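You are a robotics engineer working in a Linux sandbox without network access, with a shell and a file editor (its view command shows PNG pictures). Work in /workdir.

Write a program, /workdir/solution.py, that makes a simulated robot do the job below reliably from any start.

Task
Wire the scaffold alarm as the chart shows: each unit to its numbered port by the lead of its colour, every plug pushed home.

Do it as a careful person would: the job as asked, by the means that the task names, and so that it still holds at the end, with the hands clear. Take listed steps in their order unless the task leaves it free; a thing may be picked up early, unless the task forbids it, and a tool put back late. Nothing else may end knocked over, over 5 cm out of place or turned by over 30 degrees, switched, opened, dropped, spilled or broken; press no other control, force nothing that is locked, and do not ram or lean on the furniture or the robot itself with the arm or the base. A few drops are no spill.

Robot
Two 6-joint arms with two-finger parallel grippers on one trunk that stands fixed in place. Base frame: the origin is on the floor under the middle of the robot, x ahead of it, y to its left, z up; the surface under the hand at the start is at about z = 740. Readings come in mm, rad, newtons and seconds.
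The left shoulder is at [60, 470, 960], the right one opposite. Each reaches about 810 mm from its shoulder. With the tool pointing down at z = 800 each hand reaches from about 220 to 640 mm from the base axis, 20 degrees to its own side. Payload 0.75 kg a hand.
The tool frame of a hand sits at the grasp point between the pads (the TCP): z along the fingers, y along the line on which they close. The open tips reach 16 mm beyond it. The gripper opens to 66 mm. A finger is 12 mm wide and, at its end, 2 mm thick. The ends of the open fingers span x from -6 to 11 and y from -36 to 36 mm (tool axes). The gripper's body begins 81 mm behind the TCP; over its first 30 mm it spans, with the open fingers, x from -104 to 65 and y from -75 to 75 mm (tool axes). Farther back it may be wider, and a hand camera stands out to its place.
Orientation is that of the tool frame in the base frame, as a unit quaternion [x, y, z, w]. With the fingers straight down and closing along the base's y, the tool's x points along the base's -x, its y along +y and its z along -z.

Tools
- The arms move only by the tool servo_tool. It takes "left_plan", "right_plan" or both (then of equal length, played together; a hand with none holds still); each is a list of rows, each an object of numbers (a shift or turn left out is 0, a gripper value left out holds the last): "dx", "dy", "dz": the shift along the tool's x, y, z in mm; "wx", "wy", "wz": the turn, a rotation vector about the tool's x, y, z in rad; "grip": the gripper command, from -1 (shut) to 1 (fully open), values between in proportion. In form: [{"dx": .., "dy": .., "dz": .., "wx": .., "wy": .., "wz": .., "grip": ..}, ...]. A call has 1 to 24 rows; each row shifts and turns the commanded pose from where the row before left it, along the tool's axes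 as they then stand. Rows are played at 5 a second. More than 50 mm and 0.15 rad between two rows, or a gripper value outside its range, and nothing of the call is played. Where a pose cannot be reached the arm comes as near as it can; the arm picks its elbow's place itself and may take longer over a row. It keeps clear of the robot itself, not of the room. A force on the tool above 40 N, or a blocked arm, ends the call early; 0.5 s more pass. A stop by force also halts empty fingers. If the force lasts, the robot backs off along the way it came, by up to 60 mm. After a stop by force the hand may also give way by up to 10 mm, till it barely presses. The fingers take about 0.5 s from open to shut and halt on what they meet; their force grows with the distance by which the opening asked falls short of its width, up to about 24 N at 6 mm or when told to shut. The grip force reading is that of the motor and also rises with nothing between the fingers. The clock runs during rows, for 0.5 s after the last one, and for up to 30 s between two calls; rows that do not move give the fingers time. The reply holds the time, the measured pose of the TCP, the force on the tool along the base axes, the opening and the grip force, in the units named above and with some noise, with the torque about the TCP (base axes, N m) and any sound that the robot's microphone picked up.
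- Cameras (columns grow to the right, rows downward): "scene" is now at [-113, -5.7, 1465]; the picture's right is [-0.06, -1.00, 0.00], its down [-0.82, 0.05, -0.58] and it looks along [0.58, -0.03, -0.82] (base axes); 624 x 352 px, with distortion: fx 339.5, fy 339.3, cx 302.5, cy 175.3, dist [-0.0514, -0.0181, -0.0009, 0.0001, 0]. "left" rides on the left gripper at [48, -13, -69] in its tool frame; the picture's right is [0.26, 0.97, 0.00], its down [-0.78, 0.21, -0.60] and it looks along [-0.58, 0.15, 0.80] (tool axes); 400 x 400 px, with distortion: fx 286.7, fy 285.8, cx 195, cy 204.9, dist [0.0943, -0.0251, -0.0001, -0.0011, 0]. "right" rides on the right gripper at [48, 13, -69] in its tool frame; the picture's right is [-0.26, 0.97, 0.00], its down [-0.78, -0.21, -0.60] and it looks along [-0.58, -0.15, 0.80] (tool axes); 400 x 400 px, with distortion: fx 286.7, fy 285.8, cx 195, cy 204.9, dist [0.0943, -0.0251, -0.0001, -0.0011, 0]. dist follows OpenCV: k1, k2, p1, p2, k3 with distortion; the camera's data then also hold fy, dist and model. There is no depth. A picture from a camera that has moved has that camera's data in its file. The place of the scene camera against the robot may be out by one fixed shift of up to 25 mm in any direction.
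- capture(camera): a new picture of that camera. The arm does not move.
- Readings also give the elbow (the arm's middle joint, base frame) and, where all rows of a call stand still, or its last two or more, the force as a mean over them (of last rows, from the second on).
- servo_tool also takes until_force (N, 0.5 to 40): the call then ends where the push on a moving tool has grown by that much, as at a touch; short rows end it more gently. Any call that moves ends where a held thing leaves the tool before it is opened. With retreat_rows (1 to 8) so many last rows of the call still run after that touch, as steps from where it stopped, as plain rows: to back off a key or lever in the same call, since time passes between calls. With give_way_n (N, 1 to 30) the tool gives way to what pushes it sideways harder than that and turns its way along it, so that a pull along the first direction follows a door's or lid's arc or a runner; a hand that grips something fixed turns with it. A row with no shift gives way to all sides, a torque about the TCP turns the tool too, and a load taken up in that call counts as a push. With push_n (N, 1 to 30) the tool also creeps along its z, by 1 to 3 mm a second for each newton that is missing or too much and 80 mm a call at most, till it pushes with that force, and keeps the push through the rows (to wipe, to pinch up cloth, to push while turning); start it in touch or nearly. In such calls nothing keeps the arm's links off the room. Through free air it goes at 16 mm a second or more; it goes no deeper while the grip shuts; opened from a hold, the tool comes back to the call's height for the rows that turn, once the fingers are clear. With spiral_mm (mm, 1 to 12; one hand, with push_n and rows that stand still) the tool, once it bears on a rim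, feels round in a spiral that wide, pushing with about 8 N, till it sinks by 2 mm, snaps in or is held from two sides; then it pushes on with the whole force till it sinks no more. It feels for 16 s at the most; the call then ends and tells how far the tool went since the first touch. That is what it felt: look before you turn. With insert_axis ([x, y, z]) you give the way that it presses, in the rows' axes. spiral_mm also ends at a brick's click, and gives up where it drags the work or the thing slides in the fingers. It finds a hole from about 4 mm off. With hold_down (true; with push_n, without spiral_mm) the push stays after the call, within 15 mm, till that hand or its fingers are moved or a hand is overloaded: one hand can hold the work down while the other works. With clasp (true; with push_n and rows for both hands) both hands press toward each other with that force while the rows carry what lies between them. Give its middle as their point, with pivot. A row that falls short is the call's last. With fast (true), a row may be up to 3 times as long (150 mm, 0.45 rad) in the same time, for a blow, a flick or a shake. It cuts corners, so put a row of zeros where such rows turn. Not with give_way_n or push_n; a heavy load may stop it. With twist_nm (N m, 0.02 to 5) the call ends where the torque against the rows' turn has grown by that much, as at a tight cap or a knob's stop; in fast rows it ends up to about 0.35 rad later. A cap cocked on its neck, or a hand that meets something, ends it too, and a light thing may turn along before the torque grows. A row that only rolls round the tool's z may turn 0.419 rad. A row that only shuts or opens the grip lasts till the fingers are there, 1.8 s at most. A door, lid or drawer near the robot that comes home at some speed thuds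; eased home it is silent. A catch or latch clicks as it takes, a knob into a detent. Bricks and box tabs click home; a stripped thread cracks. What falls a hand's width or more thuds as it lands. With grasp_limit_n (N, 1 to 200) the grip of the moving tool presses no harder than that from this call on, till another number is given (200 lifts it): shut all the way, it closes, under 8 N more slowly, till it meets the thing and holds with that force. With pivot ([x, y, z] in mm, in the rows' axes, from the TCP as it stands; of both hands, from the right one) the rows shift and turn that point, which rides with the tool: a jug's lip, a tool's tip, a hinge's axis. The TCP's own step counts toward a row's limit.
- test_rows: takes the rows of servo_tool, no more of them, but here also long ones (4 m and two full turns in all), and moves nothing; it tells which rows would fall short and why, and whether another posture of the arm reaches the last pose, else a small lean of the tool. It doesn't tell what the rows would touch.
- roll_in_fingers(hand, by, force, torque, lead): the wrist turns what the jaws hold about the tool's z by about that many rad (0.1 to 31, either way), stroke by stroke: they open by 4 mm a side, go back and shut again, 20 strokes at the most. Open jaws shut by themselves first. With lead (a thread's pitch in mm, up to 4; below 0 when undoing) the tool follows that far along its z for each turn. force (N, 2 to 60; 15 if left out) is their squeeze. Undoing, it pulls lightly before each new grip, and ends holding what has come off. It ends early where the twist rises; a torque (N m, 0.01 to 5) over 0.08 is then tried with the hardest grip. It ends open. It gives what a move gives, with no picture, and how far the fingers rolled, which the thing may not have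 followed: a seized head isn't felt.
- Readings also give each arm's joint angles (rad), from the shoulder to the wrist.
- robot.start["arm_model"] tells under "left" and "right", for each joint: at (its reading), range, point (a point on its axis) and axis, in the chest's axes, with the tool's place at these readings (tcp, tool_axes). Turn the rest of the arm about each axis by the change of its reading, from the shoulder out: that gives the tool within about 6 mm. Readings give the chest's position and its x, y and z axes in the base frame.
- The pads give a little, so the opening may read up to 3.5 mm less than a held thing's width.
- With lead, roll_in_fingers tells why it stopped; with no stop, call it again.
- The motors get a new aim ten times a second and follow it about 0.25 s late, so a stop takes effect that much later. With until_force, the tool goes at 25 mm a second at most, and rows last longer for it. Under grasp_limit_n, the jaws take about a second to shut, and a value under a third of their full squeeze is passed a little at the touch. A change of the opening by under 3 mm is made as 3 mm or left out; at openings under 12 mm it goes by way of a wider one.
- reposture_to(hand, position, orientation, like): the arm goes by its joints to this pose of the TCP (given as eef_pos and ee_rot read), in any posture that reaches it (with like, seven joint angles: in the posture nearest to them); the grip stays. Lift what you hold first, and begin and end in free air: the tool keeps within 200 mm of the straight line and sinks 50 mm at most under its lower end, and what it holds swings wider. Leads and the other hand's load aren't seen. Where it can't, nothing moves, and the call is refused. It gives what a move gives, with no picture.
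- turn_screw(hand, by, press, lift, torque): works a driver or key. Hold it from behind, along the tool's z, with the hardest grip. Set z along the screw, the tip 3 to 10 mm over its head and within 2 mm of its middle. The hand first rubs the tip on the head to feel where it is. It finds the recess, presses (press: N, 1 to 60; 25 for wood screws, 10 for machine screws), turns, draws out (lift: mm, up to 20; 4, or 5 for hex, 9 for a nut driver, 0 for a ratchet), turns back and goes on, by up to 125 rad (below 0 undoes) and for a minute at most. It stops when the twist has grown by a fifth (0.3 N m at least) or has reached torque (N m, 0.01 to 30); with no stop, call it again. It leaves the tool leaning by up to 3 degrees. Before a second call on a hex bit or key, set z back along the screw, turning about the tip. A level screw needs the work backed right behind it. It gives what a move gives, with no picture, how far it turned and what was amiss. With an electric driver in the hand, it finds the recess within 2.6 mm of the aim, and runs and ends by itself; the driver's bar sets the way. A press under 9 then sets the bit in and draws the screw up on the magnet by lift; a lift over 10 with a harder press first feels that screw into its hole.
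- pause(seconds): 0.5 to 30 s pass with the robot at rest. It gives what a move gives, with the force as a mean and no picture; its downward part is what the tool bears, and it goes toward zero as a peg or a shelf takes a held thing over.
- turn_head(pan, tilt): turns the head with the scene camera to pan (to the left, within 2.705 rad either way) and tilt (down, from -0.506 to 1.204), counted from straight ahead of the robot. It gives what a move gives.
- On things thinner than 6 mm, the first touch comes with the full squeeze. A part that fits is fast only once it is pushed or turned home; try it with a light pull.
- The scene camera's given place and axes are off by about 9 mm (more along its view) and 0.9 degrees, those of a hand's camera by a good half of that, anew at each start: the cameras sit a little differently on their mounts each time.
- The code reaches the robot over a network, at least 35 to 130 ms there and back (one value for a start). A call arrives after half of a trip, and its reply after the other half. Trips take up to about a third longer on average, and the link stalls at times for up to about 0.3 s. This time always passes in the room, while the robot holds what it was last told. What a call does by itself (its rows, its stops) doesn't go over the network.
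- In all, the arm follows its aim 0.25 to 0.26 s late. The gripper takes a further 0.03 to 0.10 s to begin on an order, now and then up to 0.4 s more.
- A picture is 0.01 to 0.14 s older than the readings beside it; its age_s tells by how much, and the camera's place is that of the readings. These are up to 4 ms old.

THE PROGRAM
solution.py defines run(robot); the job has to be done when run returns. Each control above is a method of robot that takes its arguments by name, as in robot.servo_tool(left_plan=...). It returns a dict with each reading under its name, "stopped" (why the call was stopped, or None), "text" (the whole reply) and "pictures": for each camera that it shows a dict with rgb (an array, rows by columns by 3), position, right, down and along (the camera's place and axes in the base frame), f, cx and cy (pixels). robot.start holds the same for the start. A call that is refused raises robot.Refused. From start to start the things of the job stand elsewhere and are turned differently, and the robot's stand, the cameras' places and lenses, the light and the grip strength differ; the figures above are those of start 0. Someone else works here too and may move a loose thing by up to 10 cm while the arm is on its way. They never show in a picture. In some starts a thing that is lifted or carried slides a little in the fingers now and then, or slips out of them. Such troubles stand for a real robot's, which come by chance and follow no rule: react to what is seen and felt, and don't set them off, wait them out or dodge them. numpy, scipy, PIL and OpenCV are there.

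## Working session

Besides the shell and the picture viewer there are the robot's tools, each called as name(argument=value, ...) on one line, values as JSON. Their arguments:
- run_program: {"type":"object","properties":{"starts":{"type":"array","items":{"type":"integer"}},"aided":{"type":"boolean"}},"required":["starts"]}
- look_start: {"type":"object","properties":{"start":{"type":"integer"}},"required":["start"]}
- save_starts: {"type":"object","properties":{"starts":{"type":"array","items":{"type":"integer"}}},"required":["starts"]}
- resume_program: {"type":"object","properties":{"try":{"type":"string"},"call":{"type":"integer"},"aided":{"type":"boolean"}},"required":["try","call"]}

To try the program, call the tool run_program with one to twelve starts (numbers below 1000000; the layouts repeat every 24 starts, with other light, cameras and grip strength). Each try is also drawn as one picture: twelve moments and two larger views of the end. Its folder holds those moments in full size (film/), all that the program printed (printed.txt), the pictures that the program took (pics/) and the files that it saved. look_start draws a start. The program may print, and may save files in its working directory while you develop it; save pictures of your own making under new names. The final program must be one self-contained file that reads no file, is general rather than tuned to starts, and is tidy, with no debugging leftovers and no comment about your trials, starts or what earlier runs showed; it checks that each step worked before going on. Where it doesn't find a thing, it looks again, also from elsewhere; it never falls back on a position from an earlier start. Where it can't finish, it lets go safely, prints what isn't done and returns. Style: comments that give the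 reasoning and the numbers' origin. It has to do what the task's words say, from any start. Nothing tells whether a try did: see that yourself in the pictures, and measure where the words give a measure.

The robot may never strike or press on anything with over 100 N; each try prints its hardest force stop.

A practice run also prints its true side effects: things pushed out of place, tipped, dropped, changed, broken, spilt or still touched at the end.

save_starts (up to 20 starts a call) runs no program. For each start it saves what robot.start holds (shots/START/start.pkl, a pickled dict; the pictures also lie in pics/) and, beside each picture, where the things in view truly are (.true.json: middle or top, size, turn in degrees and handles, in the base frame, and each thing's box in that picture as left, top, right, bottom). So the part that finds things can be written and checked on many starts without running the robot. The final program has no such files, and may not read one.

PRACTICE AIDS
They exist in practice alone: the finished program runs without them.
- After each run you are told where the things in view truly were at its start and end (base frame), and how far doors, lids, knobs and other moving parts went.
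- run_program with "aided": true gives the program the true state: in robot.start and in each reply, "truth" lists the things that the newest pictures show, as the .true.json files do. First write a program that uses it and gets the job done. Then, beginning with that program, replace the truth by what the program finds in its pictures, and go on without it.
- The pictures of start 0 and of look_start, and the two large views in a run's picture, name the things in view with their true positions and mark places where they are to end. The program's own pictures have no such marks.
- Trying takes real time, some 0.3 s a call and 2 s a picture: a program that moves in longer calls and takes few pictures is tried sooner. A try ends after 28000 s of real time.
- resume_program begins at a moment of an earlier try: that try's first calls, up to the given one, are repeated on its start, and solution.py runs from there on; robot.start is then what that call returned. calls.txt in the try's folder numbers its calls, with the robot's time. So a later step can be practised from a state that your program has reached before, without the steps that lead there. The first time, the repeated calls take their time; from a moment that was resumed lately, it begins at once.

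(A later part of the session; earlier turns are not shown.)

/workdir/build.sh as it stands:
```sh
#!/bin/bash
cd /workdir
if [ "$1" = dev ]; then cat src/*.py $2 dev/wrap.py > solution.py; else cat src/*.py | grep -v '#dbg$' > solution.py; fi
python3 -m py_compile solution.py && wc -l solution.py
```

```bash
cd /workdir && cat src/f_plan.py; cat src/e_bench.py
```

```text
# ---------------------------------------------------------------------------------------------
# Choosing poses

# The fingers' opening on the way, when coming down over a plug (4 mm to spare on each side) and
# when letting go.
WAY_OPENING, GRASP_OPENING, RELEASE_OPENING = 36.0, 21.0, 20.0
# The opening reads 0.5 to 3 mm on a cord, up to 8 on a plug's boot, 11.7 to 12.2 on its body, and up to
# 16 across its corners or with a cord caught beside it.  These limits lie between.
CORD_HOLD, NARROWEST_HOLD, CLEAN_HOLD, SQUARE_HOLD, WIDEST_HOLD = 0.15, 10.0, 12.6, 13.8, 17.0
# A plug stays level, so the hand has one tilt from the table to the socket.  Under 12 degrees the
# fingers lean against the row, over 40 the camera meets the table.
TILTS = np.radians([12, 16, 20, 24, 28, 32, 36, 40])
ROLLS = np.radians([0, -8, 8, -16, 16, -24, 24, -32, 32, -40, 40])
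# The hand may be turned against a plug by this much: closing squares the plug up.
SKEWS = np.radians([0, -14, 14, -27, 27])


def grasp_opening(skew):
    """Across a skewed plug the fingers' own width takes up room."""
    return GRASP_OPENING + 22 * abs(np.sin(skew))


def grasp_poses(places, yaws, tilts, rolls, opening=GRASP_OPENING, floor=0.0):
    """Poses with the fingers astride plugs at places, and their tips at the height of floor."""
    angles = np.column_stack(np.broadcast_arrays(yaws, tilts, rolls))
    tips = finger_points(opening)[:6] @ hand_axes(*angles.T).transpose(0, 2, 1)
    up = frame(angles[:, 0], 0.0, angles[:, 2])[:, :, 2]
    return np.column_stack([places - up * ((tips[..., 2].min(1) + places[..., 2] - floor) / up[:, 2])[:, None], angles])


def hover_poses(grasps):
    """Above and behind grasps, where the camera sees the plug well under the fingertips."""
    heading = frame(grasps[:, 3])[:, :, 0]
    return grasps + np.column_stack([52 * Z - 18 * heading, np.zeros((len(grasps), 3))])


def grasp_costs(arm, bench, poses, opening=GRASP_OPENING):
    """What speaks against each of these poses for taking a plug."""
    costs = arm.effort(poses) + 0.3 * arm.effort(hover_poses(poses)) + ((poses[:, 4] - 0.4) / 0.6) ** 2
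    able = np.isfinite(costs)
    costs[able] += bench.crowding(poses[able], opening)
    # Near the row, the way down to the table leads past the seated plugs.
    for height in (15, 30):
        near = np.isfinite(costs) & (poses[:, 0] > -90) & (poses[:, 2] < SOCKET_Z - 10)
        costs[near] += np.where(bench.clearance(shifted(poses[near], height * Z), opening) < 3, np.inf, 0)
    return costs


def grasps_of(arm, bench, plug, turned, tilt):
    """The costs and poses for taking a plug, turned by 0 or pi against the hand, so that it is level
    when the hand has this tilt.  A rolled or skewed hand gets past the row, the robot's plate and
    the wrist's stop, but holds less surely."""
    floor, own_roll = (plug.place[2] - BODY_HALF[2], plug.roll) if plug.hangs() else (0.0, 0.0)
    found = []
    for skew in SKEWS[:1] if plug.hangs() else SKEWS:
        rolls, opening = ROLLS[:5] if skew else ROLLS, grasp_opening(skew)
        # Under a hanging plug there is no table that would stop the lower finger of a rolled hand.
        poses = grasp_poses(plug.place, plug.yaw + turned + skew, tilt + perch(plug) * np.cos(turned), rolls + own_roll,
                            0.0 if plug.hangs() else opening, floor)
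        costs = grasp_costs(arm, bench, poses, opening) + (rolls / 0.3) ** 2 + (skew / 0.36) ** 2
        found += [(cost, pose) for cost, pose in zip(costs, poses) if np.isfinite(cost)]
    return found


def descent_axes(plug, pose):
    """Axes whose z a hand comes down along: straight down to the table, but in the fingers' own plane
    round a hanging plug."""
    return frame(pose[3], 0.0, pose[5] * plug.hangs())


def perch(plug):
    """The pitch of a plug that rests on cords, less what the fingers will press out of it."""
    return 0.7 * plug.pitch * (plug.place[2] > 9)


def landing(arm, bench, view, plug, grasp, liked):
    """How far along a lying plug the fingertips should come down, and how wide open, so that they
    meet no other lead at the height of its top.  Beyond the body's ends they can be nearly shut."""
    heading, opening = frame(plug.yaw)[:, 0], grasp_opening(grasp[3] - plug.yaw)
    axes, others = hand_axes(*grasp[3:]), clutter(view, plug)
    choices = []
    for along, narrower in grid(np.arange(-39, 22, 3), [0, 4, 9]):
        pose = shifted(grasp, along * heading)
        tips = finger_points(opening - narrower)[:6] @ axes.T + pose[:3]
        beyond = np.abs((tips - plug.place) @ heading).min() > BODY_HALF[0] + 2
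        if (beyond or narrower < 9) and np.isfinite(grasp_costs(arm, bench, pose[None], opening)[0]):
            tips[:, 2] = plug.place[2] + BODY_HALF[2]
            choices.append((3 * sample(others, view.pixels(tips)).max() + (abs(along - liked) + narrower) / 30, along, opening - narrower))
    return min(choices, default=(0, 0, opening))[1:]


def insert_options(arm, bench, socket, tilts, place=GRIP_POINT):
    """For each tilt, the best roll about the plug's axis for pushing it into socket, and its cost.
    The plug's middle is at this place in tool axes."""
    tilt, roll = grid(tilts, np.radians(np.arange(-48, 49, 6))).T
    home = np.column_stack([SOCKETS[socket] - X * BODY_HALF[0] - hand_axes(0.0, tilt, roll) @ (place - GRIP_POINT), 0 * tilt, tilt, roll])
    # Under a push, the commanded pose lies some 25 mm beyond the true one.
    costs = np.max([arm.effort(shifted(home, X * along)) for along in (-35, 0, 12)], axis=0) + (roll / 0.9) ** 2
    able = np.isfinite(costs)
    costs[able] += bench.crowding(home[able], RELEASE_OPENING)
    costs = costs.reshape(len(tilts), -1)
    return roll[costs.argmin(1)], costs.min(1)


def socket_cost(arms, bench, socket):
    """How hard a socket is for the arm that it suits best; 4 stands for out of reach."""
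    return min(4.0, *(insert_options(arm, bench, socket, TILTS[::2])[1].min() for arm in arms))


def hindrance(arms, bench, socket):
    """How much harder a plug in this socket would make the open ones beside it."""
    beside = [other for other in PORT_Y.keys() - bench.seated if 0 < abs(PORT_Y[other] - SOCKETS[socket][1]) < 40]
    before = sum(socket_cost(arms, bench, other) for other in beside)
    bench.seated.add(socket)
    after = sum(socket_cost(arms, bench, other) for other in beside)
    bench.seated.remove(socket)
    return after - before


def resting_spots(arms, bench, plug, socket):
    """Places and yaws in which to lay a plug down on its way to socket, and the cost of each: that
    of going on from there, and of how far its cord has to be dragged and bent."""
    x, y, yaws = grid([-85, -125, -165], SOCKETS[socket][1] + np.arange(-240, 241, 40), np.radians(np.arange(-90, 91, 30))).T
    places = np.column_stack([x, y, np.full(len(x), BODY_HALF[2])])
    costs = np.full(len(x), np.inf)
    for arm in arms:
        for tilt, cost in zip(TILTS, insert_options(arm, bench, socket, TILTS)[1]):
            if np.isfinite(cost):
                costs = np.minimum(costs, cost + grasp_costs(arm, bench, grasp_poses(places, yaws, tilt, 0.0)))
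    # Nearer the row, the cords of finished leads lie thicker.
    costs += np.linalg.norm(places - plug.place, axis=1) / 300 + np.abs(wrap(yaws - plug.yaw)) / 4 + x / 250 + 1
    # The stiff cord stands out 100 mm behind, and mustn't shove other leads over the table's edge.
    costs += np.maximum(TABLE_EDGE + 55 - (x - 100 * np.cos(yaws)), 0) / 25
    for other in sum(bench.loose.values(), []):
        if other is not plug:
            costs[np.linalg.norm(places - other.place, axis=1) < 55] += 2
    for end in bench.seated.intersection(CHART[plug.colour]):
        costs[np.linalg.norm(places - SOCKETS[end], axis=1) > TETHER - 20] = np.inf
    return places, yaws, costs


def resting_pose(arm, bench, spots, turned, tilt):
    """The best pose, and its cost, for laying down on one of the spots a plug that this arm holds
    with this tilt, and turned by this angle against the hand."""
    places, yaws, costs = spots
    poses = grasp_poses(places, yaws + turned, tilt, 0.0)
    costs = costs + grasp_costs(arm, bench, poses)
    return poses[costs.argmin()], costs.min()


# A way to deal with a plug: which arm takes it in which pose, and where it lays it down again, if at all.
Option = namedtuple("Option", "cost arm grasp rest", defaults=(None,))


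def options_for(arms, bench, plug, socket):
    """Ways to get a plug to socket.  Laying it down in between is only thought of where there is no
    good way in one grasp; then the hand may also take it from its pin's end."""
    options = []
    for arm in arms:
        for tilt, more in zip(TILTS, insert_options(arm, bench, socket, TILTS)[1]):
            if np.isfinite(more):
                options += [Option(cost + more, arm, pose) for cost, pose in grasps_of(arm, bench, plug, 0.0, tilt)]
    if all(option.cost > 3.5 for option in options):
        spots = resting_spots(arms, bench, plug, socket)
        for arm, turned, tilt in product(arms, (0.0, np.pi), (0.0, *TILTS[::2])):
            grasps = grasps_of(arm, bench, plug, turned, tilt)
            rest, more = resting_pose(arm, bench, spots, turned, tilt) if grasps else (None, np.inf)
            if np.isfinite(more):
                options += [Option(cost + more + 1.5, arm, pose, rest) for cost, pose in grasps]
    return options


def way_to_drag(arm, bench, piece, spot):
    """The best way to take a piece of cord and to draw it into the open, so that it pulls its plug away
    from spot: by 130 mm, or by twice that if the plug hangs over the table's edge.  The nearer to the
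    plug, the less slack has to be taken up.  Tilted fingertips may pass over a cord that lies flat."""
    turned, tilts, rolls = grid([0, np.pi], [0, *TILTS[::2]], ROLLS[:5]).T
    grasps = grasp_poses(piece.place, piece.yaw + turned, tilts, rolls)
    costs = grasp_costs(arm, bench, grasps) + 5 * tilts + (rolls / 0.15) ** 2 + np.linalg.norm(piece.place - spot) / 60
    grasp = arm.unwound(grasps[costs.argmin()])
    changes = grid(np.array([-80, -115, -150]) - piece.place[0], np.arange(-240, 241, 30), [0], [0], [0], [0])
    places = piece.place + changes[:, :3]
    gains = np.linalg.norm(places - spot, axis=1) - np.linalg.norm(piece.place - spot)
    more = np.abs(gains - (130 if spot[0] > TABLE_EDGE else 260)) / 30 + np.linalg.norm(changes, axis=1) / 200
    # The stiff cord keeps the heading that it is held in, so it is swung about its seated plug, and
    # never drawn away from that.
    for end in map(cord_end, bench.seated.intersection(CHART[piece.colour])):
        changes[:, 3] = spin(Z, piece.place - end, places - end)
        more[np.linalg.norm(places - end, axis=1) > np.linalg.norm(piece.place - end) + 10] = np.inf
    ends = grasp + changes
    more += grasp_costs(arm, bench, ends)
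    # Neither the table's end nor the wrist's stop may be in the way.
    more[(np.abs(places[:, 1]) > TABLE_HALF - 200) | (np.abs(arm.unwound(ends) - ends)[:, 3] > 1)] = np.inf
    return Option(costs.min() + more.min(), arm, grasp, ends[more.argmin()])


def way_to(arm, bench, goal, height, opening):
    """Poses that lead to goal at about this height, clear of things and within the arm's reach; None
    if there are none.  Ways that go higher, that turn farther from the row, that tilt the hand less
    meanwhile or that go lower, down to 45 mm, are tried in the order of their extra effort."""
    start, goal = arm.pose(), arm.unwound(goal)
    ends = np.array([start, goal])
    # Where the ends are tight, or the passage over them, the rest of the way may be as tight.
    passage = max(min(bench.clearance(shifted(ends, height * Z), opening).min() for height in (15, 30)), 2.0)
    room = min(8.0, bench.clearance(ends, opening).min(), passage) - 1
    ways = grid([rise for rise in (0, 15, 35, 70, 120, -25, -50) if height + rise >= 45], [0, 55, 80, 110], [0, 0.2, 0.4])
    for rise, back, upright in ways[np.argsort(np.abs(ways) @ [1.0, 0.4, 120.0] + 100 * (ways[:, 0] < 0))]:
        raised = np.maximum(ends, [-np.inf, -np.inf, height + rise, -np.inf, -np.inf, -np.inf])
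        drawn = raised - [0, 0, 0, 0, upright, 0]
        if back:
            drawn[:, 0] = np.minimum(drawn[:, 0], -back)
        poses, last = [], start
        for pose in (raised[0], drawn[0], drawn[1], raised[1]):
            if min(np.abs((pose - other) * [1, 1, 1, 100, 100, 100]).max() for other in (last, goal)) > 3:
                poses.append(pose)
                last = pose
        route = arm.route(poses + [goal], 20.0)
        smooth = np.abs(np.diff(arm.joints_for(route), axis=0)).max() < 0.6
        if smooth and arm.strain(route).max() < 1.2 and bench.clearance(route, opening).min() > room:
            return poses + [goal]
    return None


# ---------------------------------------------------------------------------------------------
# What is on the table, and the room that it leaves for a hand

def finger_points(opening):
    """Points on the outer edges of both fingers, in tool axes from the grip point."""
    back, across, side = grid([0, 6, 12, 19, 27, 37, 50, 68, 86], [0, 0.5, 1], [-1, 1]).T
    x = (-2 - 0.39 * back) * (1 - across) + (8 + 0.3 * back) * across
    return np.column_stack([x, side * (opening / 2 + np.minimum(1.5 + 0.38 * back, 27)), 16.5 - back]) - GRIP_POINT


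# The rest of the hand: the fingers' rail, the camera, the motor and the wrist.
PALM_POINTS = np.vstack([grid([-37, -6, 25], np.linspace(-75, 75, 9), [-72, -104]), grid([42, 65], [-25, 25], [-68, -92]),
                         grid([-104, -80, -55], [-30, 0, 30], [-90, -135]), grid([-40, 40], [-40, 40], [-135, -190])]) - GRIP_POINT

# Boxes, each by its lowest and highest corner.
ROW_BOXES = [[(-4, -BOARD_HALF, -50), (80, BOARD_HALF, BOARD_TOP)], [(0, -HUB_HALF, 0), (80, HUB_HALF, HUB_TOP)]]
ROW_BOXES += [[(0, y - UNIT_HALF, 0), (60, y + UNIT_HALF, UNIT_BOX_TOP)] for y in UNIT_Y.values()]
ROW_BOXES += [[(x, UNIT_Y[name] - half, UNIT_BOX_TOP), (60, UNIT_Y[name] + half, top)] for name, (x, half, top) in UNIT_TOP.items()]

# The robot keeps a hand off the plate that carries its arms: off all that is behind this x of the
# base frame and under this height over the table.
PLATE_X, PLATE_TOP = 180.0, 110.0


def cord_end(socket):
    """Where the cord leaves a plug that is home in socket."""
    return SOCKETS[socket] + (BOOT_END - BODY_HALF[0]) * X


class Bench:
    """Which sockets are filled and where the loose plugs were last seen."""

    def __init__(self, calibration):
        self.calibration = calibration
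        self.seated = set()
        # Sockets in which a plug may have been left hanging, and those from which one stands proud.
        self.tried, self.proud = set(), set()
        self.loose = {colour: [] for colour in CHART}
        # Guesses at plugs that have moved unseen.
        self.traces = {colour: [] for colour in CHART}
        # What looked like a plug, but was none from close by or to the fingers.
        self.misses = []

    def open_sockets(self, colour):
        return [socket for socket in CHART[colour] if socket not in self.seated]

    def missing(self, colour):
        return len(self.open_sockets(colour)) - len(self.loose[colour])

    def forget(self, plug):
        self.loose[plug.colour] = [other for other in self.loose[plug.colour] if other is not plug]

    def lose(self, plug):
        self.forget(plug)
        self.traces[plug.colour].append(plug)

    def credit(self, plug):
        """A plug's likeness, less something for each time that a hand has found nothing there."""
        return plug.likeness - 0.1 * sum(overlap(plug, other) for other in self.misses)

    def reopen(self, socket, plug):
        self.seated.remove(socket)
        self.proud.add(socket)
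        self.lose(plug)

    def trace(self, colour):
        """A guess at a missing plug: as it was lost, else a lead's length behind its twin, else before its unit."""
        if self.traces[colour]:
            return self.traces[colour][-1]
        for twin in self.loose[colour]:
            return Plug(colour, twin.place - LEAD_LENGTH * twin.axes[:, 0], frame(twin.yaw + np.pi))
        return Plug(colour, SOCKETS[CHART[colour][0]] - 130 * X, frame(0.0))

    def tow(self, colour, end):
        """One plug of a lead has been taken to end, which drags the other along the row till the cord is slack."""
        for twin in self.loose[colour]:
            self.lose(twin)
            slack = np.sqrt(max(TETHER ** 2 - (twin.place[0] - end[0]) ** 2, 0))
            twin.place[1] = np.clip(twin.place[1], end[1] - slack, end[1] + slack)

    def under_loop(self, colour):
        """The other plugs on which a half-done lead may come down once its second end is in: a cord
        stays within the ellipse that has its two ends as foci."""
        plugs = [plug for other in CHART if other != colour for plug in self.loose[other] + self.traces[other]]
        return [plug for plug in plugs if len(self.open_sockets(colour)) == 1
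                and sum(np.linalg.norm(plug.place - cord_end(socket)) for socket in CHART[colour]) < CORD_LENGTH + 15]

    def threatened(self, plug):
        """Whether a plug should be taken before another lead buries it, and can be without burying others."""
        return not self.under_loop(plug.colour) and any(plug in self.under_loop(colour) for colour in CHART)

    def overhangs(self, socket):
        """Whether a plug in this socket would stand over another lead's loose plug, or within a hand's half width of it."""
        plugs = [plug for colour in CHART if socket not in CHART[colour] for plug in self.loose[colour] + self.traces[colour]]
        return any(np.linalg.norm((plug.place - np.mean(seated_box(socket), axis=0))[:2]) < 55 for plug in plugs)

    def clearance(self, poses, opening):
        """For each of n poses, the hand's least distance from the row, the seated plugs and the
        robot's plate, and that of its palm from the table."""
        axes = hand_axes(poses[:, 3], poses[:, 4], poses[:, 5])
        points = np.float32(np.vstack([PALM_POINTS, finger_points(opening)]) @ axes.transpose(0, 2, 1) + poses[:, None, :3])
        origin, site = self.calibration.site()
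        least = np.minimum(points[:, :len(PALM_POINTS), 2].min(1) - 8,
                           np.maximum(points @ site[0] + origin[0] - PLATE_X, points[..., 2] - PLATE_TOP).min(1))
        lowest, highest = points.min(1), points.max(1)
        for low, high in np.float32(ROW_BOXES + [seated_box(socket) for socket in self.seated]):
            near = np.all((highest > low - 15) & (lowest < high + 15), axis=1)
            beyond = np.maximum(low - points[near], points[near] - high)
            distance = np.linalg.norm(np.maximum(beyond, 0), axis=-1) + np.minimum(beyond.max(-1), 0)
            least[near] = np.minimum(least[near], distance.min(1))
        return np.minimum(least, 15.0)

    def crowding(self, poses, opening):
        """A cost for passing close: infinite under 3 mm, which is twice what a hand is placed to."""
        room = self.clearance(poses, opening)
        return np.where(room < 3, np.inf, (np.maximum(9 - room, 0) / 8) ** 2)

    def plain(self, view):
        """The view without the seated plugs."""
        return view.without(corners(seated_box(socket)) for socket in self.seated)

    def take_in(self, view, least):
        """Update the plugs from a view: add those that it shows, forget those that it should."""
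        hanging = []
        for socket in self.tried - self.seated:
            plug = see_socket(view, socket)
            if plug and plug.likeness > least:
                if face_gap(plug) < HOME_GAP and socket not in self.proud:
                    self.seated.add(socket)
                else:
                    hanging.append(plug)
        plain = self.plain(view).without(plug.corners() for plug in hanging)
        for colour in CHART:
            wanted = len(self.open_sockets(colour))
            found = [plug for plug in hanging if plug.colour == colour]
            found += [plug for plug in find_lying(plain, colour) if self.credit(plug) > least] if wanted else []
            for plug in self.loose[colour]:
                same = [other for other in found if overlap(plug, other)]
                if np.linalg.norm(plug.place - view.place) < 0.85 * sight_range(view) and plain.shows(plug.corners()) > 0.9:
                    # Less will do to confirm a plug than to find one.
                    again = None if same or plug.hangs() else fit_lying(plain, colour, plug.place)
                    if again and self.credit(again) > FAINT_LIKENESS:
                        found.append(again)
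                    elif not same:
                        self.lose(plug)
                elif all(other.likeness < plug.likeness - 0.1 for other in same):
                    # A glimpse from afar or past a finger doesn't replace a better sight.
                    found = [other for other in found if other not in same] + [plug]
            found = self.loose[colour] = sorted(found, key=self.credit, reverse=True)[:wanted]
            # The traces nearest to known plugs have been followed up.
            traces = self.traces[colour]
            while len(traces) > self.missing(colour):
                traces.remove(min(traces, key=lambda trace: min([np.linalg.norm(trace.place - plug.place) for plug in found], default=0)))
```

```bash
cd /workdir && sed -n 222,282p src/g_job.py; cat src/c_row.py | sed -n 100,201p
```

```text
            off = (arm.pose() - down)[:3] @ axes
            print('   above', height, off.round(1))  #dbg
            if height == 17 and np.all(np.abs(off[:2]) < [4, 2.5]):
                break

    def lower(self, arm, plug, down, gaps):
        """Lower the fingers round a plug through these heights over a pose, to a light touch at the
        most.  Gives the height at which the readings then put their tips."""
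        free, up = arm.force()[2], descent_axes(plug, down)[:, 2]
        for gap in gaps:
            arm.move(shifted(down, gap * up), step=8, free=gap > 5)
            height, load = (arm.pose() - down)[:3] @ up, arm.force()[2] - free
            print('   down', gap, ((arm.pose() - down)[:3] @ frame(down[3])).round(1), round(load))  #dbg
            if gap < 5 and height > gap + 1.5 and load > 3.5:
                break
        # Fingers that rub hard on the table jam as they close.
        if load > 8:
            arm.relax()
        # On a cord the tips stop at 4 mm, on a plug at 12.
        if height > max(7.5, 0 if plug.hangs() else plug.place[2] - 3):
            raise Failed(f"the fingers didn't get down beside the {plug.colour} plug")
        return height

    def take_cord(self, pieces, spot):
        """Close a hand on one of these pieces of cord, trying up to three.  Gives that piece and the way on."""
        ways = [(piece, way_to_drag(arm, self.bench, piece, spot)) for piece in pieces for arm in self.arms]
        for _ in range(3):
            # Some chance in the choice keeps a later go from being the same as this one.
            piece, way = min(ways, key=lambda choice: choice[1].cost + 0.5 * RNG.random(), default=(None, None))
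            if not (way and np.isfinite(way.cost)):
                break
            print('DRAG', piece.colour, spot.round(), len(pieces), piece.place.round(), round(np.degrees(piece.yaw)), way.arm.name, round(way.cost, 2), np.degrees(way.grasp[3:]).round(), 'to', way.rest[:2].round(), round(np.degrees(way.rest[3])))  #dbg
            self.travel(way.arm, hover_poses(way.grasp[None])[0], WAY_OPENING)
            way.arm.look()  #dbg
            self.line_up(way.arm, piece, way.grasp, GRASP_OPENING)
            self.lower(way.arm, piece, way.grasp, (8, 3, -1, -4))
            way.arm.grip(0.0)
            print('   cord', way.arm.opening); way.arm.look()  #dbg
            if CORD_HOLD < way.arm.opening < WIDEST_HOLD:
                return piece, way
            self.release(way.arm, 0 * X)
            ways = [choice for choice in ways if np.linalg.norm(choice[0].place - piece.place) > 15]
        raise Failed("its cord can't be taken either")

    def drag(self, plug):
        """Draw a plug that can't be seen or taken into the open by its cord.  That is looked for round the
        plug's last place and before the seated end; if it runs over the table's edge, so does the plug."""
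        colour, spot, pieces = plug.colour, plug.place, []
        ends = [SOCKETS[end] - 170 * X for end in self.bench.seated.intersection(CHART[colour])]
        for place, yaw in product([np.clip(spot, [-200, -560, 0], [-60, 560, 0]), *ends], (-np.pi / 2, np.pi / 2)):
            view = self.survey(place, yaw)
            pieces += find_cord(self.bench.plain(view), colour) if view else []
        if self.bench.missing(colour) and any(piece.place[0] < TABLE_EDGE + 10 for piece in pieces):
            spot = min(pieces, key=lambda piece: piece.place[0]).place - 40 * X
        piece, (_, arm, grasp, end) = self.take_cord(pieces, spot)
        for other in self.bench.loose[colour]:
            self.bench.lose(other)
        self.bench.traces[colour].append(Plug(colour, end[:3] + unit(spot - end[:3]) * np.linalg.norm(spot - piece.place), plug.axes))
        # The hand sets off low, which draws the plug out from under things, and rises to pass over other cords.
        arm.move(shifted(grasp, 15 * Z), shifted(end, 0.3 * np.linalg.norm((end - grasp)[:2]) * Z), shifted(end, 15 * Z), step=15, free=False)
        print('   dragged', arm.opening, arm.force().round()); arm.look()  #dbg

def find_sockets(view, names, reach, step=0.4):
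    """The pixels of those named sockets that show.  One shift, of up to reach, is sought for all
    of them together, so that a digit or a letter can't pass for a hole."""
    responses = {}
    for name in names:
        way = SOCKETS[name] - view.place
        distance = np.linalg.norm(way)
        pixel = view.pixels(SOCKETS[name])
        # Farther off or more aslant, a hole is under 3 pixels wide.
        if way[0] / distance ** 2 > 1 / 550 and way[0] > 0.4 * distance and np.all((pixel > 0) & (pixel < view.size)):
            responses[name] = socket_response(view, SOCKETS[name], reach, step)
    if not responses:
        return {}
    slack = np.ones((2 * int(2.5 / step) + 1,) * 2, np.uint8)
    total = sum(cv2.dilate(r, slack) + 0.3 * r for r in responses.values())
    near = np.zeros(total.shape, np.uint8)
    near[np.unravel_index(total.argmax(), total.shape)] = 1
    near = cv2.dilate(near, slack, iterations=2)
    found = {}
    for name, response in responses.items():
        i, j = np.unravel_index((response * near).argmax(), response.shape)
        patch = response[max(i - 1, 0):i + 2, max(j - 1, 0):j + 2]
        if patch.shape == (3, 3) and patch.min() > 0 and patch.max() == patch[1, 1] > 0.17:
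            # The top of a parabola through the peak and its neighbours.
            fine = [(line[2] - line[0]) / (2 * (2 * line[1] - line[0] - line[2]) + 1e-9) for line in (patch[:, 1], patch[1])]
            shift = (np.array([i, j]) + fine - len(response) // 2) * step
            found[name] = view.pixels(SOCKETS[name] + np.r_[0, shift])
    return found


class Calibration:
    """The row's place in the base frame and, for each arm, the constant errors of its six joint
    readings and of its camera's mount: fitted together to all sightings of sockets so far."""

    # The task's figures: the wrist is out by degrees, the big joints by millimetres at the hand,
    # a hand camera by 5 mm and half a degree.
    ARM_DOUBT = [0.015] * 3 + [0.05] * 3 + [5.0] * 3 + [0.006] * 3
    DOUBT = np.array([30.0, 30.0, 2.0, 0.03] + ARM_DOUBT + ARM_DOUBT)

    def __init__(self, table_z):
        self.prior = np.zeros(len(self.DOUBT))
        self.prior[2] = table_z
        self.values = self.prior.copy()
        self.sightings = []
        # How far the sightings of the worst picture lie from the fit, in pixels.
        self.miss = np.inf

    def set_row(self, x, y, yaw):
        self.prior[[0, 1, 3]] = self.values[[0, 1, 3]] = x, y, yaw

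    def site(self):
        return self.values[:3], turn(Z * self.values[3])

    def of(self, arm):
        """The joint errors and the camera's shift and turn of one arm."""
        own = self.values[4 + 12 * arm.index:][:12]
        return own[:6], own[6:9], own[9:]

    def add(self, arm, joints, view, sockets):
        if sockets:
            local = view.rays(list(sockets.values())) @ view.axes
            self.sightings.append((arm, joints, np.array([SOCKETS[name] for name in sockets]), local[:, :2]))
            for _ in range(6):
                if self.improve() < 0.01:
                    break

    def improve(self):
        """One Gauss-Newton step; a sighting is good to about 0.4 pixels, 0.0014 rad."""
        normal = np.diag(self.DOUBT ** -2.0)
        slope = normal @ (self.values - self.prior)
        origin, site = self.site()
        misses = []
        for arm, joints, points, seen in self.sightings:
            place, axes, jacobian = arm.chain.forward(joints + self.of(arm)[0])
            eye, view = arm.camera_on(place, axes)
            levers = points @ site.T
            world = levers + origin
            local = (world - eye) @ view
            # How each point moves against the camera, in base axes, with each unknown.
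            motion = np.zeros((len(points), len(self.values), 3))
            first = 4 + 12 * arm.index
            motion[:, :3] = np.eye(3)
            motion[:, 3] = np.cross(Z, levers)
            motion[:, first:first + 6] = -jacobian[:3].T - np.cross(jacobian[3:].T, (world - place)[:, None])
            motion[:, first + 6:first + 9] = -axes.T
            motion[:, first + 9:first + 12] = -np.cross(axes.T, (world - eye)[:, None])
            motion = motion @ view
            flat = local[:, :2] / local[:, 2:]
            rates = (motion[..., :2] - motion[..., 2:] * flat[:, None]) / local[:, 2, None, None] / 0.0014
            miss = (flat - seen) / 0.0014
            # Outliers count less, judged against their own picture: a new one may be far off as a whole.
            size = np.linalg.norm(miss, axis=1)
            weight = 1 / np.maximum(1, size / 1.5) / np.maximum(1, size / (3 * np.median(size) + 3))
            normal += np.einsum("n,nai,nbi->ab", weight, rates, rates)
            slope += np.einsum("n,nai,ni->a", weight, rates, miss)
            misses.append(size)
        step = np.linalg.solve(normal, slope)
        self.values -= step
        self.miss = 0.4 * max(map(np.median, misses))
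        return np.abs(step / self.DOUBT).max()
```

```bash
cd /workdir && cat dev/g.sh; dev/g.sh 034_start1208 120 180 all | cut -c1-220 | head -80; cat dev/snap.py
```

```text
#!/bin/bash
# g.sh RUN FROM TO [all]
if [ -z "$4" ]; then grep -v -e "  down [83] " -e "  down -1" -e "push [24567] " /workdir/runs/$1*/dbg.txt; else cat /workdir/runs/$1*/dbg.txt; fi | awk -F'[][]' -v a=$2 -v b=$3 '($2>=a && $2<=b)' | sed 's/the force on the tool passed.*/40N/; s/yaw, tilt, roll/ytr/; s/ rest None//' | cut -c1-150
[120]    work 22 7 [   9.6 -126.1   36.4] [-26.  -4.  -2.] thudsnap 
[121]    work 22 0 [   9.7 -126.1   36.3] [-32.  -8.  -2.] thudsnap 
[122]    home [23.  0.]
[124] PLUG purple port 7 [-20. -19.   6.] 44 0.81 right cost 2.08 ytr [ 44.  28. -16.]
[126]    seen [-12.8 -35.1   6.2] 83 0.96 [-0.  0.  1.]
[126] Trying again: the purple plug can't be taken where it lies
[138] DRAG purple [-20. -19.   6.] 40 [ -86. -116.    2.] 75 right 3.73 [-105.    0.    0.] to [-150. -236.] -44
[144]    above 17 [ 2.9 -2.8 13.5]
[145]    above 21 [-1.1  1.  22.5]
[146]    above 17 [ 0.3  0.3 16.6]
[147]    down 8 [-0.6  0.9  9.5] 1
[148]    down 3 [0.2 1.3 4.1] 1
[149]    down -1 [-1.6  1.7  1.3] 1
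[150]    down -4 [-1.7  1.2  0. ] 8
[151]    cord 0.0
[154] DRAG purple [-20. -19.   6.] 40 [-72. -75.   2.] 60 right 3.67 [60.  0.  0.] to [-115. -195.] 102
[159]    above 17 [ 0.5  1.3 17. ]
[160]    down 8 [-1.1  2.   5.7] 0
[161]    down 3 [0.1 0.5 3.2] 0
[162]    down -1 [ 0.8 -0.5  0.5] 5
[163]    down -4 [ 1.  -0.7  0.3] 10
[165]    cord 0.0
[168] DRAG purple [-20. -19.   6.] 40 [ -60. -121.    2.] 0 right 3.61 [0. 0. 0.] to [-115. -241.] 70
[172]    above 17 [ 2.5  0.3 18.6]
[173]    down 8 [ 1.9 -0.2  9.7] 1
[174]    down 3 [ 2.6 -0.4  5.8] 2
[175]    down -1 [3.4 0.1 4.1] 5
[176]    cord 3.4
[178] The purple plug stays where it is: stopped in row 12 (right hand): 40N
[180] PLUG black LAMP [ -65. -408.    6.] -70 0.74 right cost 0.63 ytr [-70.  24.   8.]
"""usage: snap.py RUN CALL 'code using job' -> solution.py that resumes the job's state after that call"""
import sys,os,pickle,base64,glob,subprocess,cv2,numpy as np
run,N,code=sys.argv[1],int(sys.argv[2]),sys.argv[3]
d=glob.glob(f'/workdir/runs/{run}*')[0]
cache=f'{d}/snap{N}.pkl'
if not os.path.exists(cache):
    L=pickle.load(open(d+'/log.pkl','rb'))
    for n,k,r in L['calls']:
        for p in (r.get('pictures') or {}).values(): p['rgb']=cv2.imdecode(p['rgb'],1)
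    os.chdir('/tmp')
    G={'OFFLINE':True}
    exec(open(d+'/solution.py').read(),G)
    jobs=[];init=G['Job'].__init__
    def grab(s,r): jobs.append(s);init(s,r)
    G['Job'].__init__=grab
    class Stop(BaseException): pass
    aims={}
    class R:
        start=L['start'];i=0
        class Refused(Exception): pass
        def __getattr__(s,n):
            def f(**k):
                if s.i>=N: raise Stop
                m,kk,r=L['calls'][s.i];s.i+=1
                assert m==n,(s.i,m,n)
                for a in jobs[0].arms: aims[a.name]=a.aim.copy()
                return r
            return f
    try: G['run'](R())
    except Stop: pass
    j=jobs[0];P=lambda p:p and (p.colour,p.place,p.axes,float(p.likeness))
    st=dict(L['start']);st['pictures']={k:{**p,'rgb':np.zeros((2,2,3))} for k,p in st['pictures'].items()}
    S=dict(start=st,cal=j.calibration.values,arms=[(aims[a.name],a.lags,{k:v for k,v in a.reply.items() if k!='pictures'}) for a in j.arms],
           busy=j.busy and j.busy.index,held=P(j.held),seated=j.bench.seated,tried=j.bench.tried,
           loose={c:[P(p) for p in ps] for c,ps in j.bench.loose.items()},traces={c:[P(p) for p in ps] for c,ps in j.bench.traces.items()},
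           attempts=j.attempts,failures=j.failures,snaps=getattr(j,'snaps',[24,24,18,24]))
    pickle.dump(S,open(cache,'wb'))
blob=base64.b64encode(open(cache,'rb').read()).decode()
open('/tmp/resume.py','w').write(f'''
import pickle, base64
_S = pickle.loads(base64.b64decode("{blob}"))
def _prepare(job):
    job.calibration.values = _S['cal']
    for arm, (aim, lags, reply) in zip(job.arms, _S['arms']):
        arm.read(reply); arm.aim, arm.lags, arm.sounds = aim, lags, ''
    job.busy = None if _S['busy'] is None else job.arms[_S['busy']]
    job.held = _S['held'] and Plug(*_S['held'])
    job.bench.seated, job.bench.tried, job.attempts, job.failures, _ = _S['seated'], _S['tried'], _S['attempts'], _S['failures'], _S['snaps']
    job.bench.loose = {{c: [Plug(*p) for p in ps] for c, ps in _S['loose'].items()}}
    job.bench.traces = {{c: [Plug(*p) for p in ps] for c, ps in _S['traces'].items()}}
    arm = job.busy
    globals().update(job=job, arm=arm)
    exec(_CODE, globals())
_CODE = {code!r}
Job.prepare = _prepare
_init = Job.__init__
def _resumed(job, robot):
    robot.start = _S['start']; _init(job, robot)
Job.__init__ = _resumed
''')
subprocess.run(['/workdir/build.sh','dev','/tmp/resume.py'])
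```

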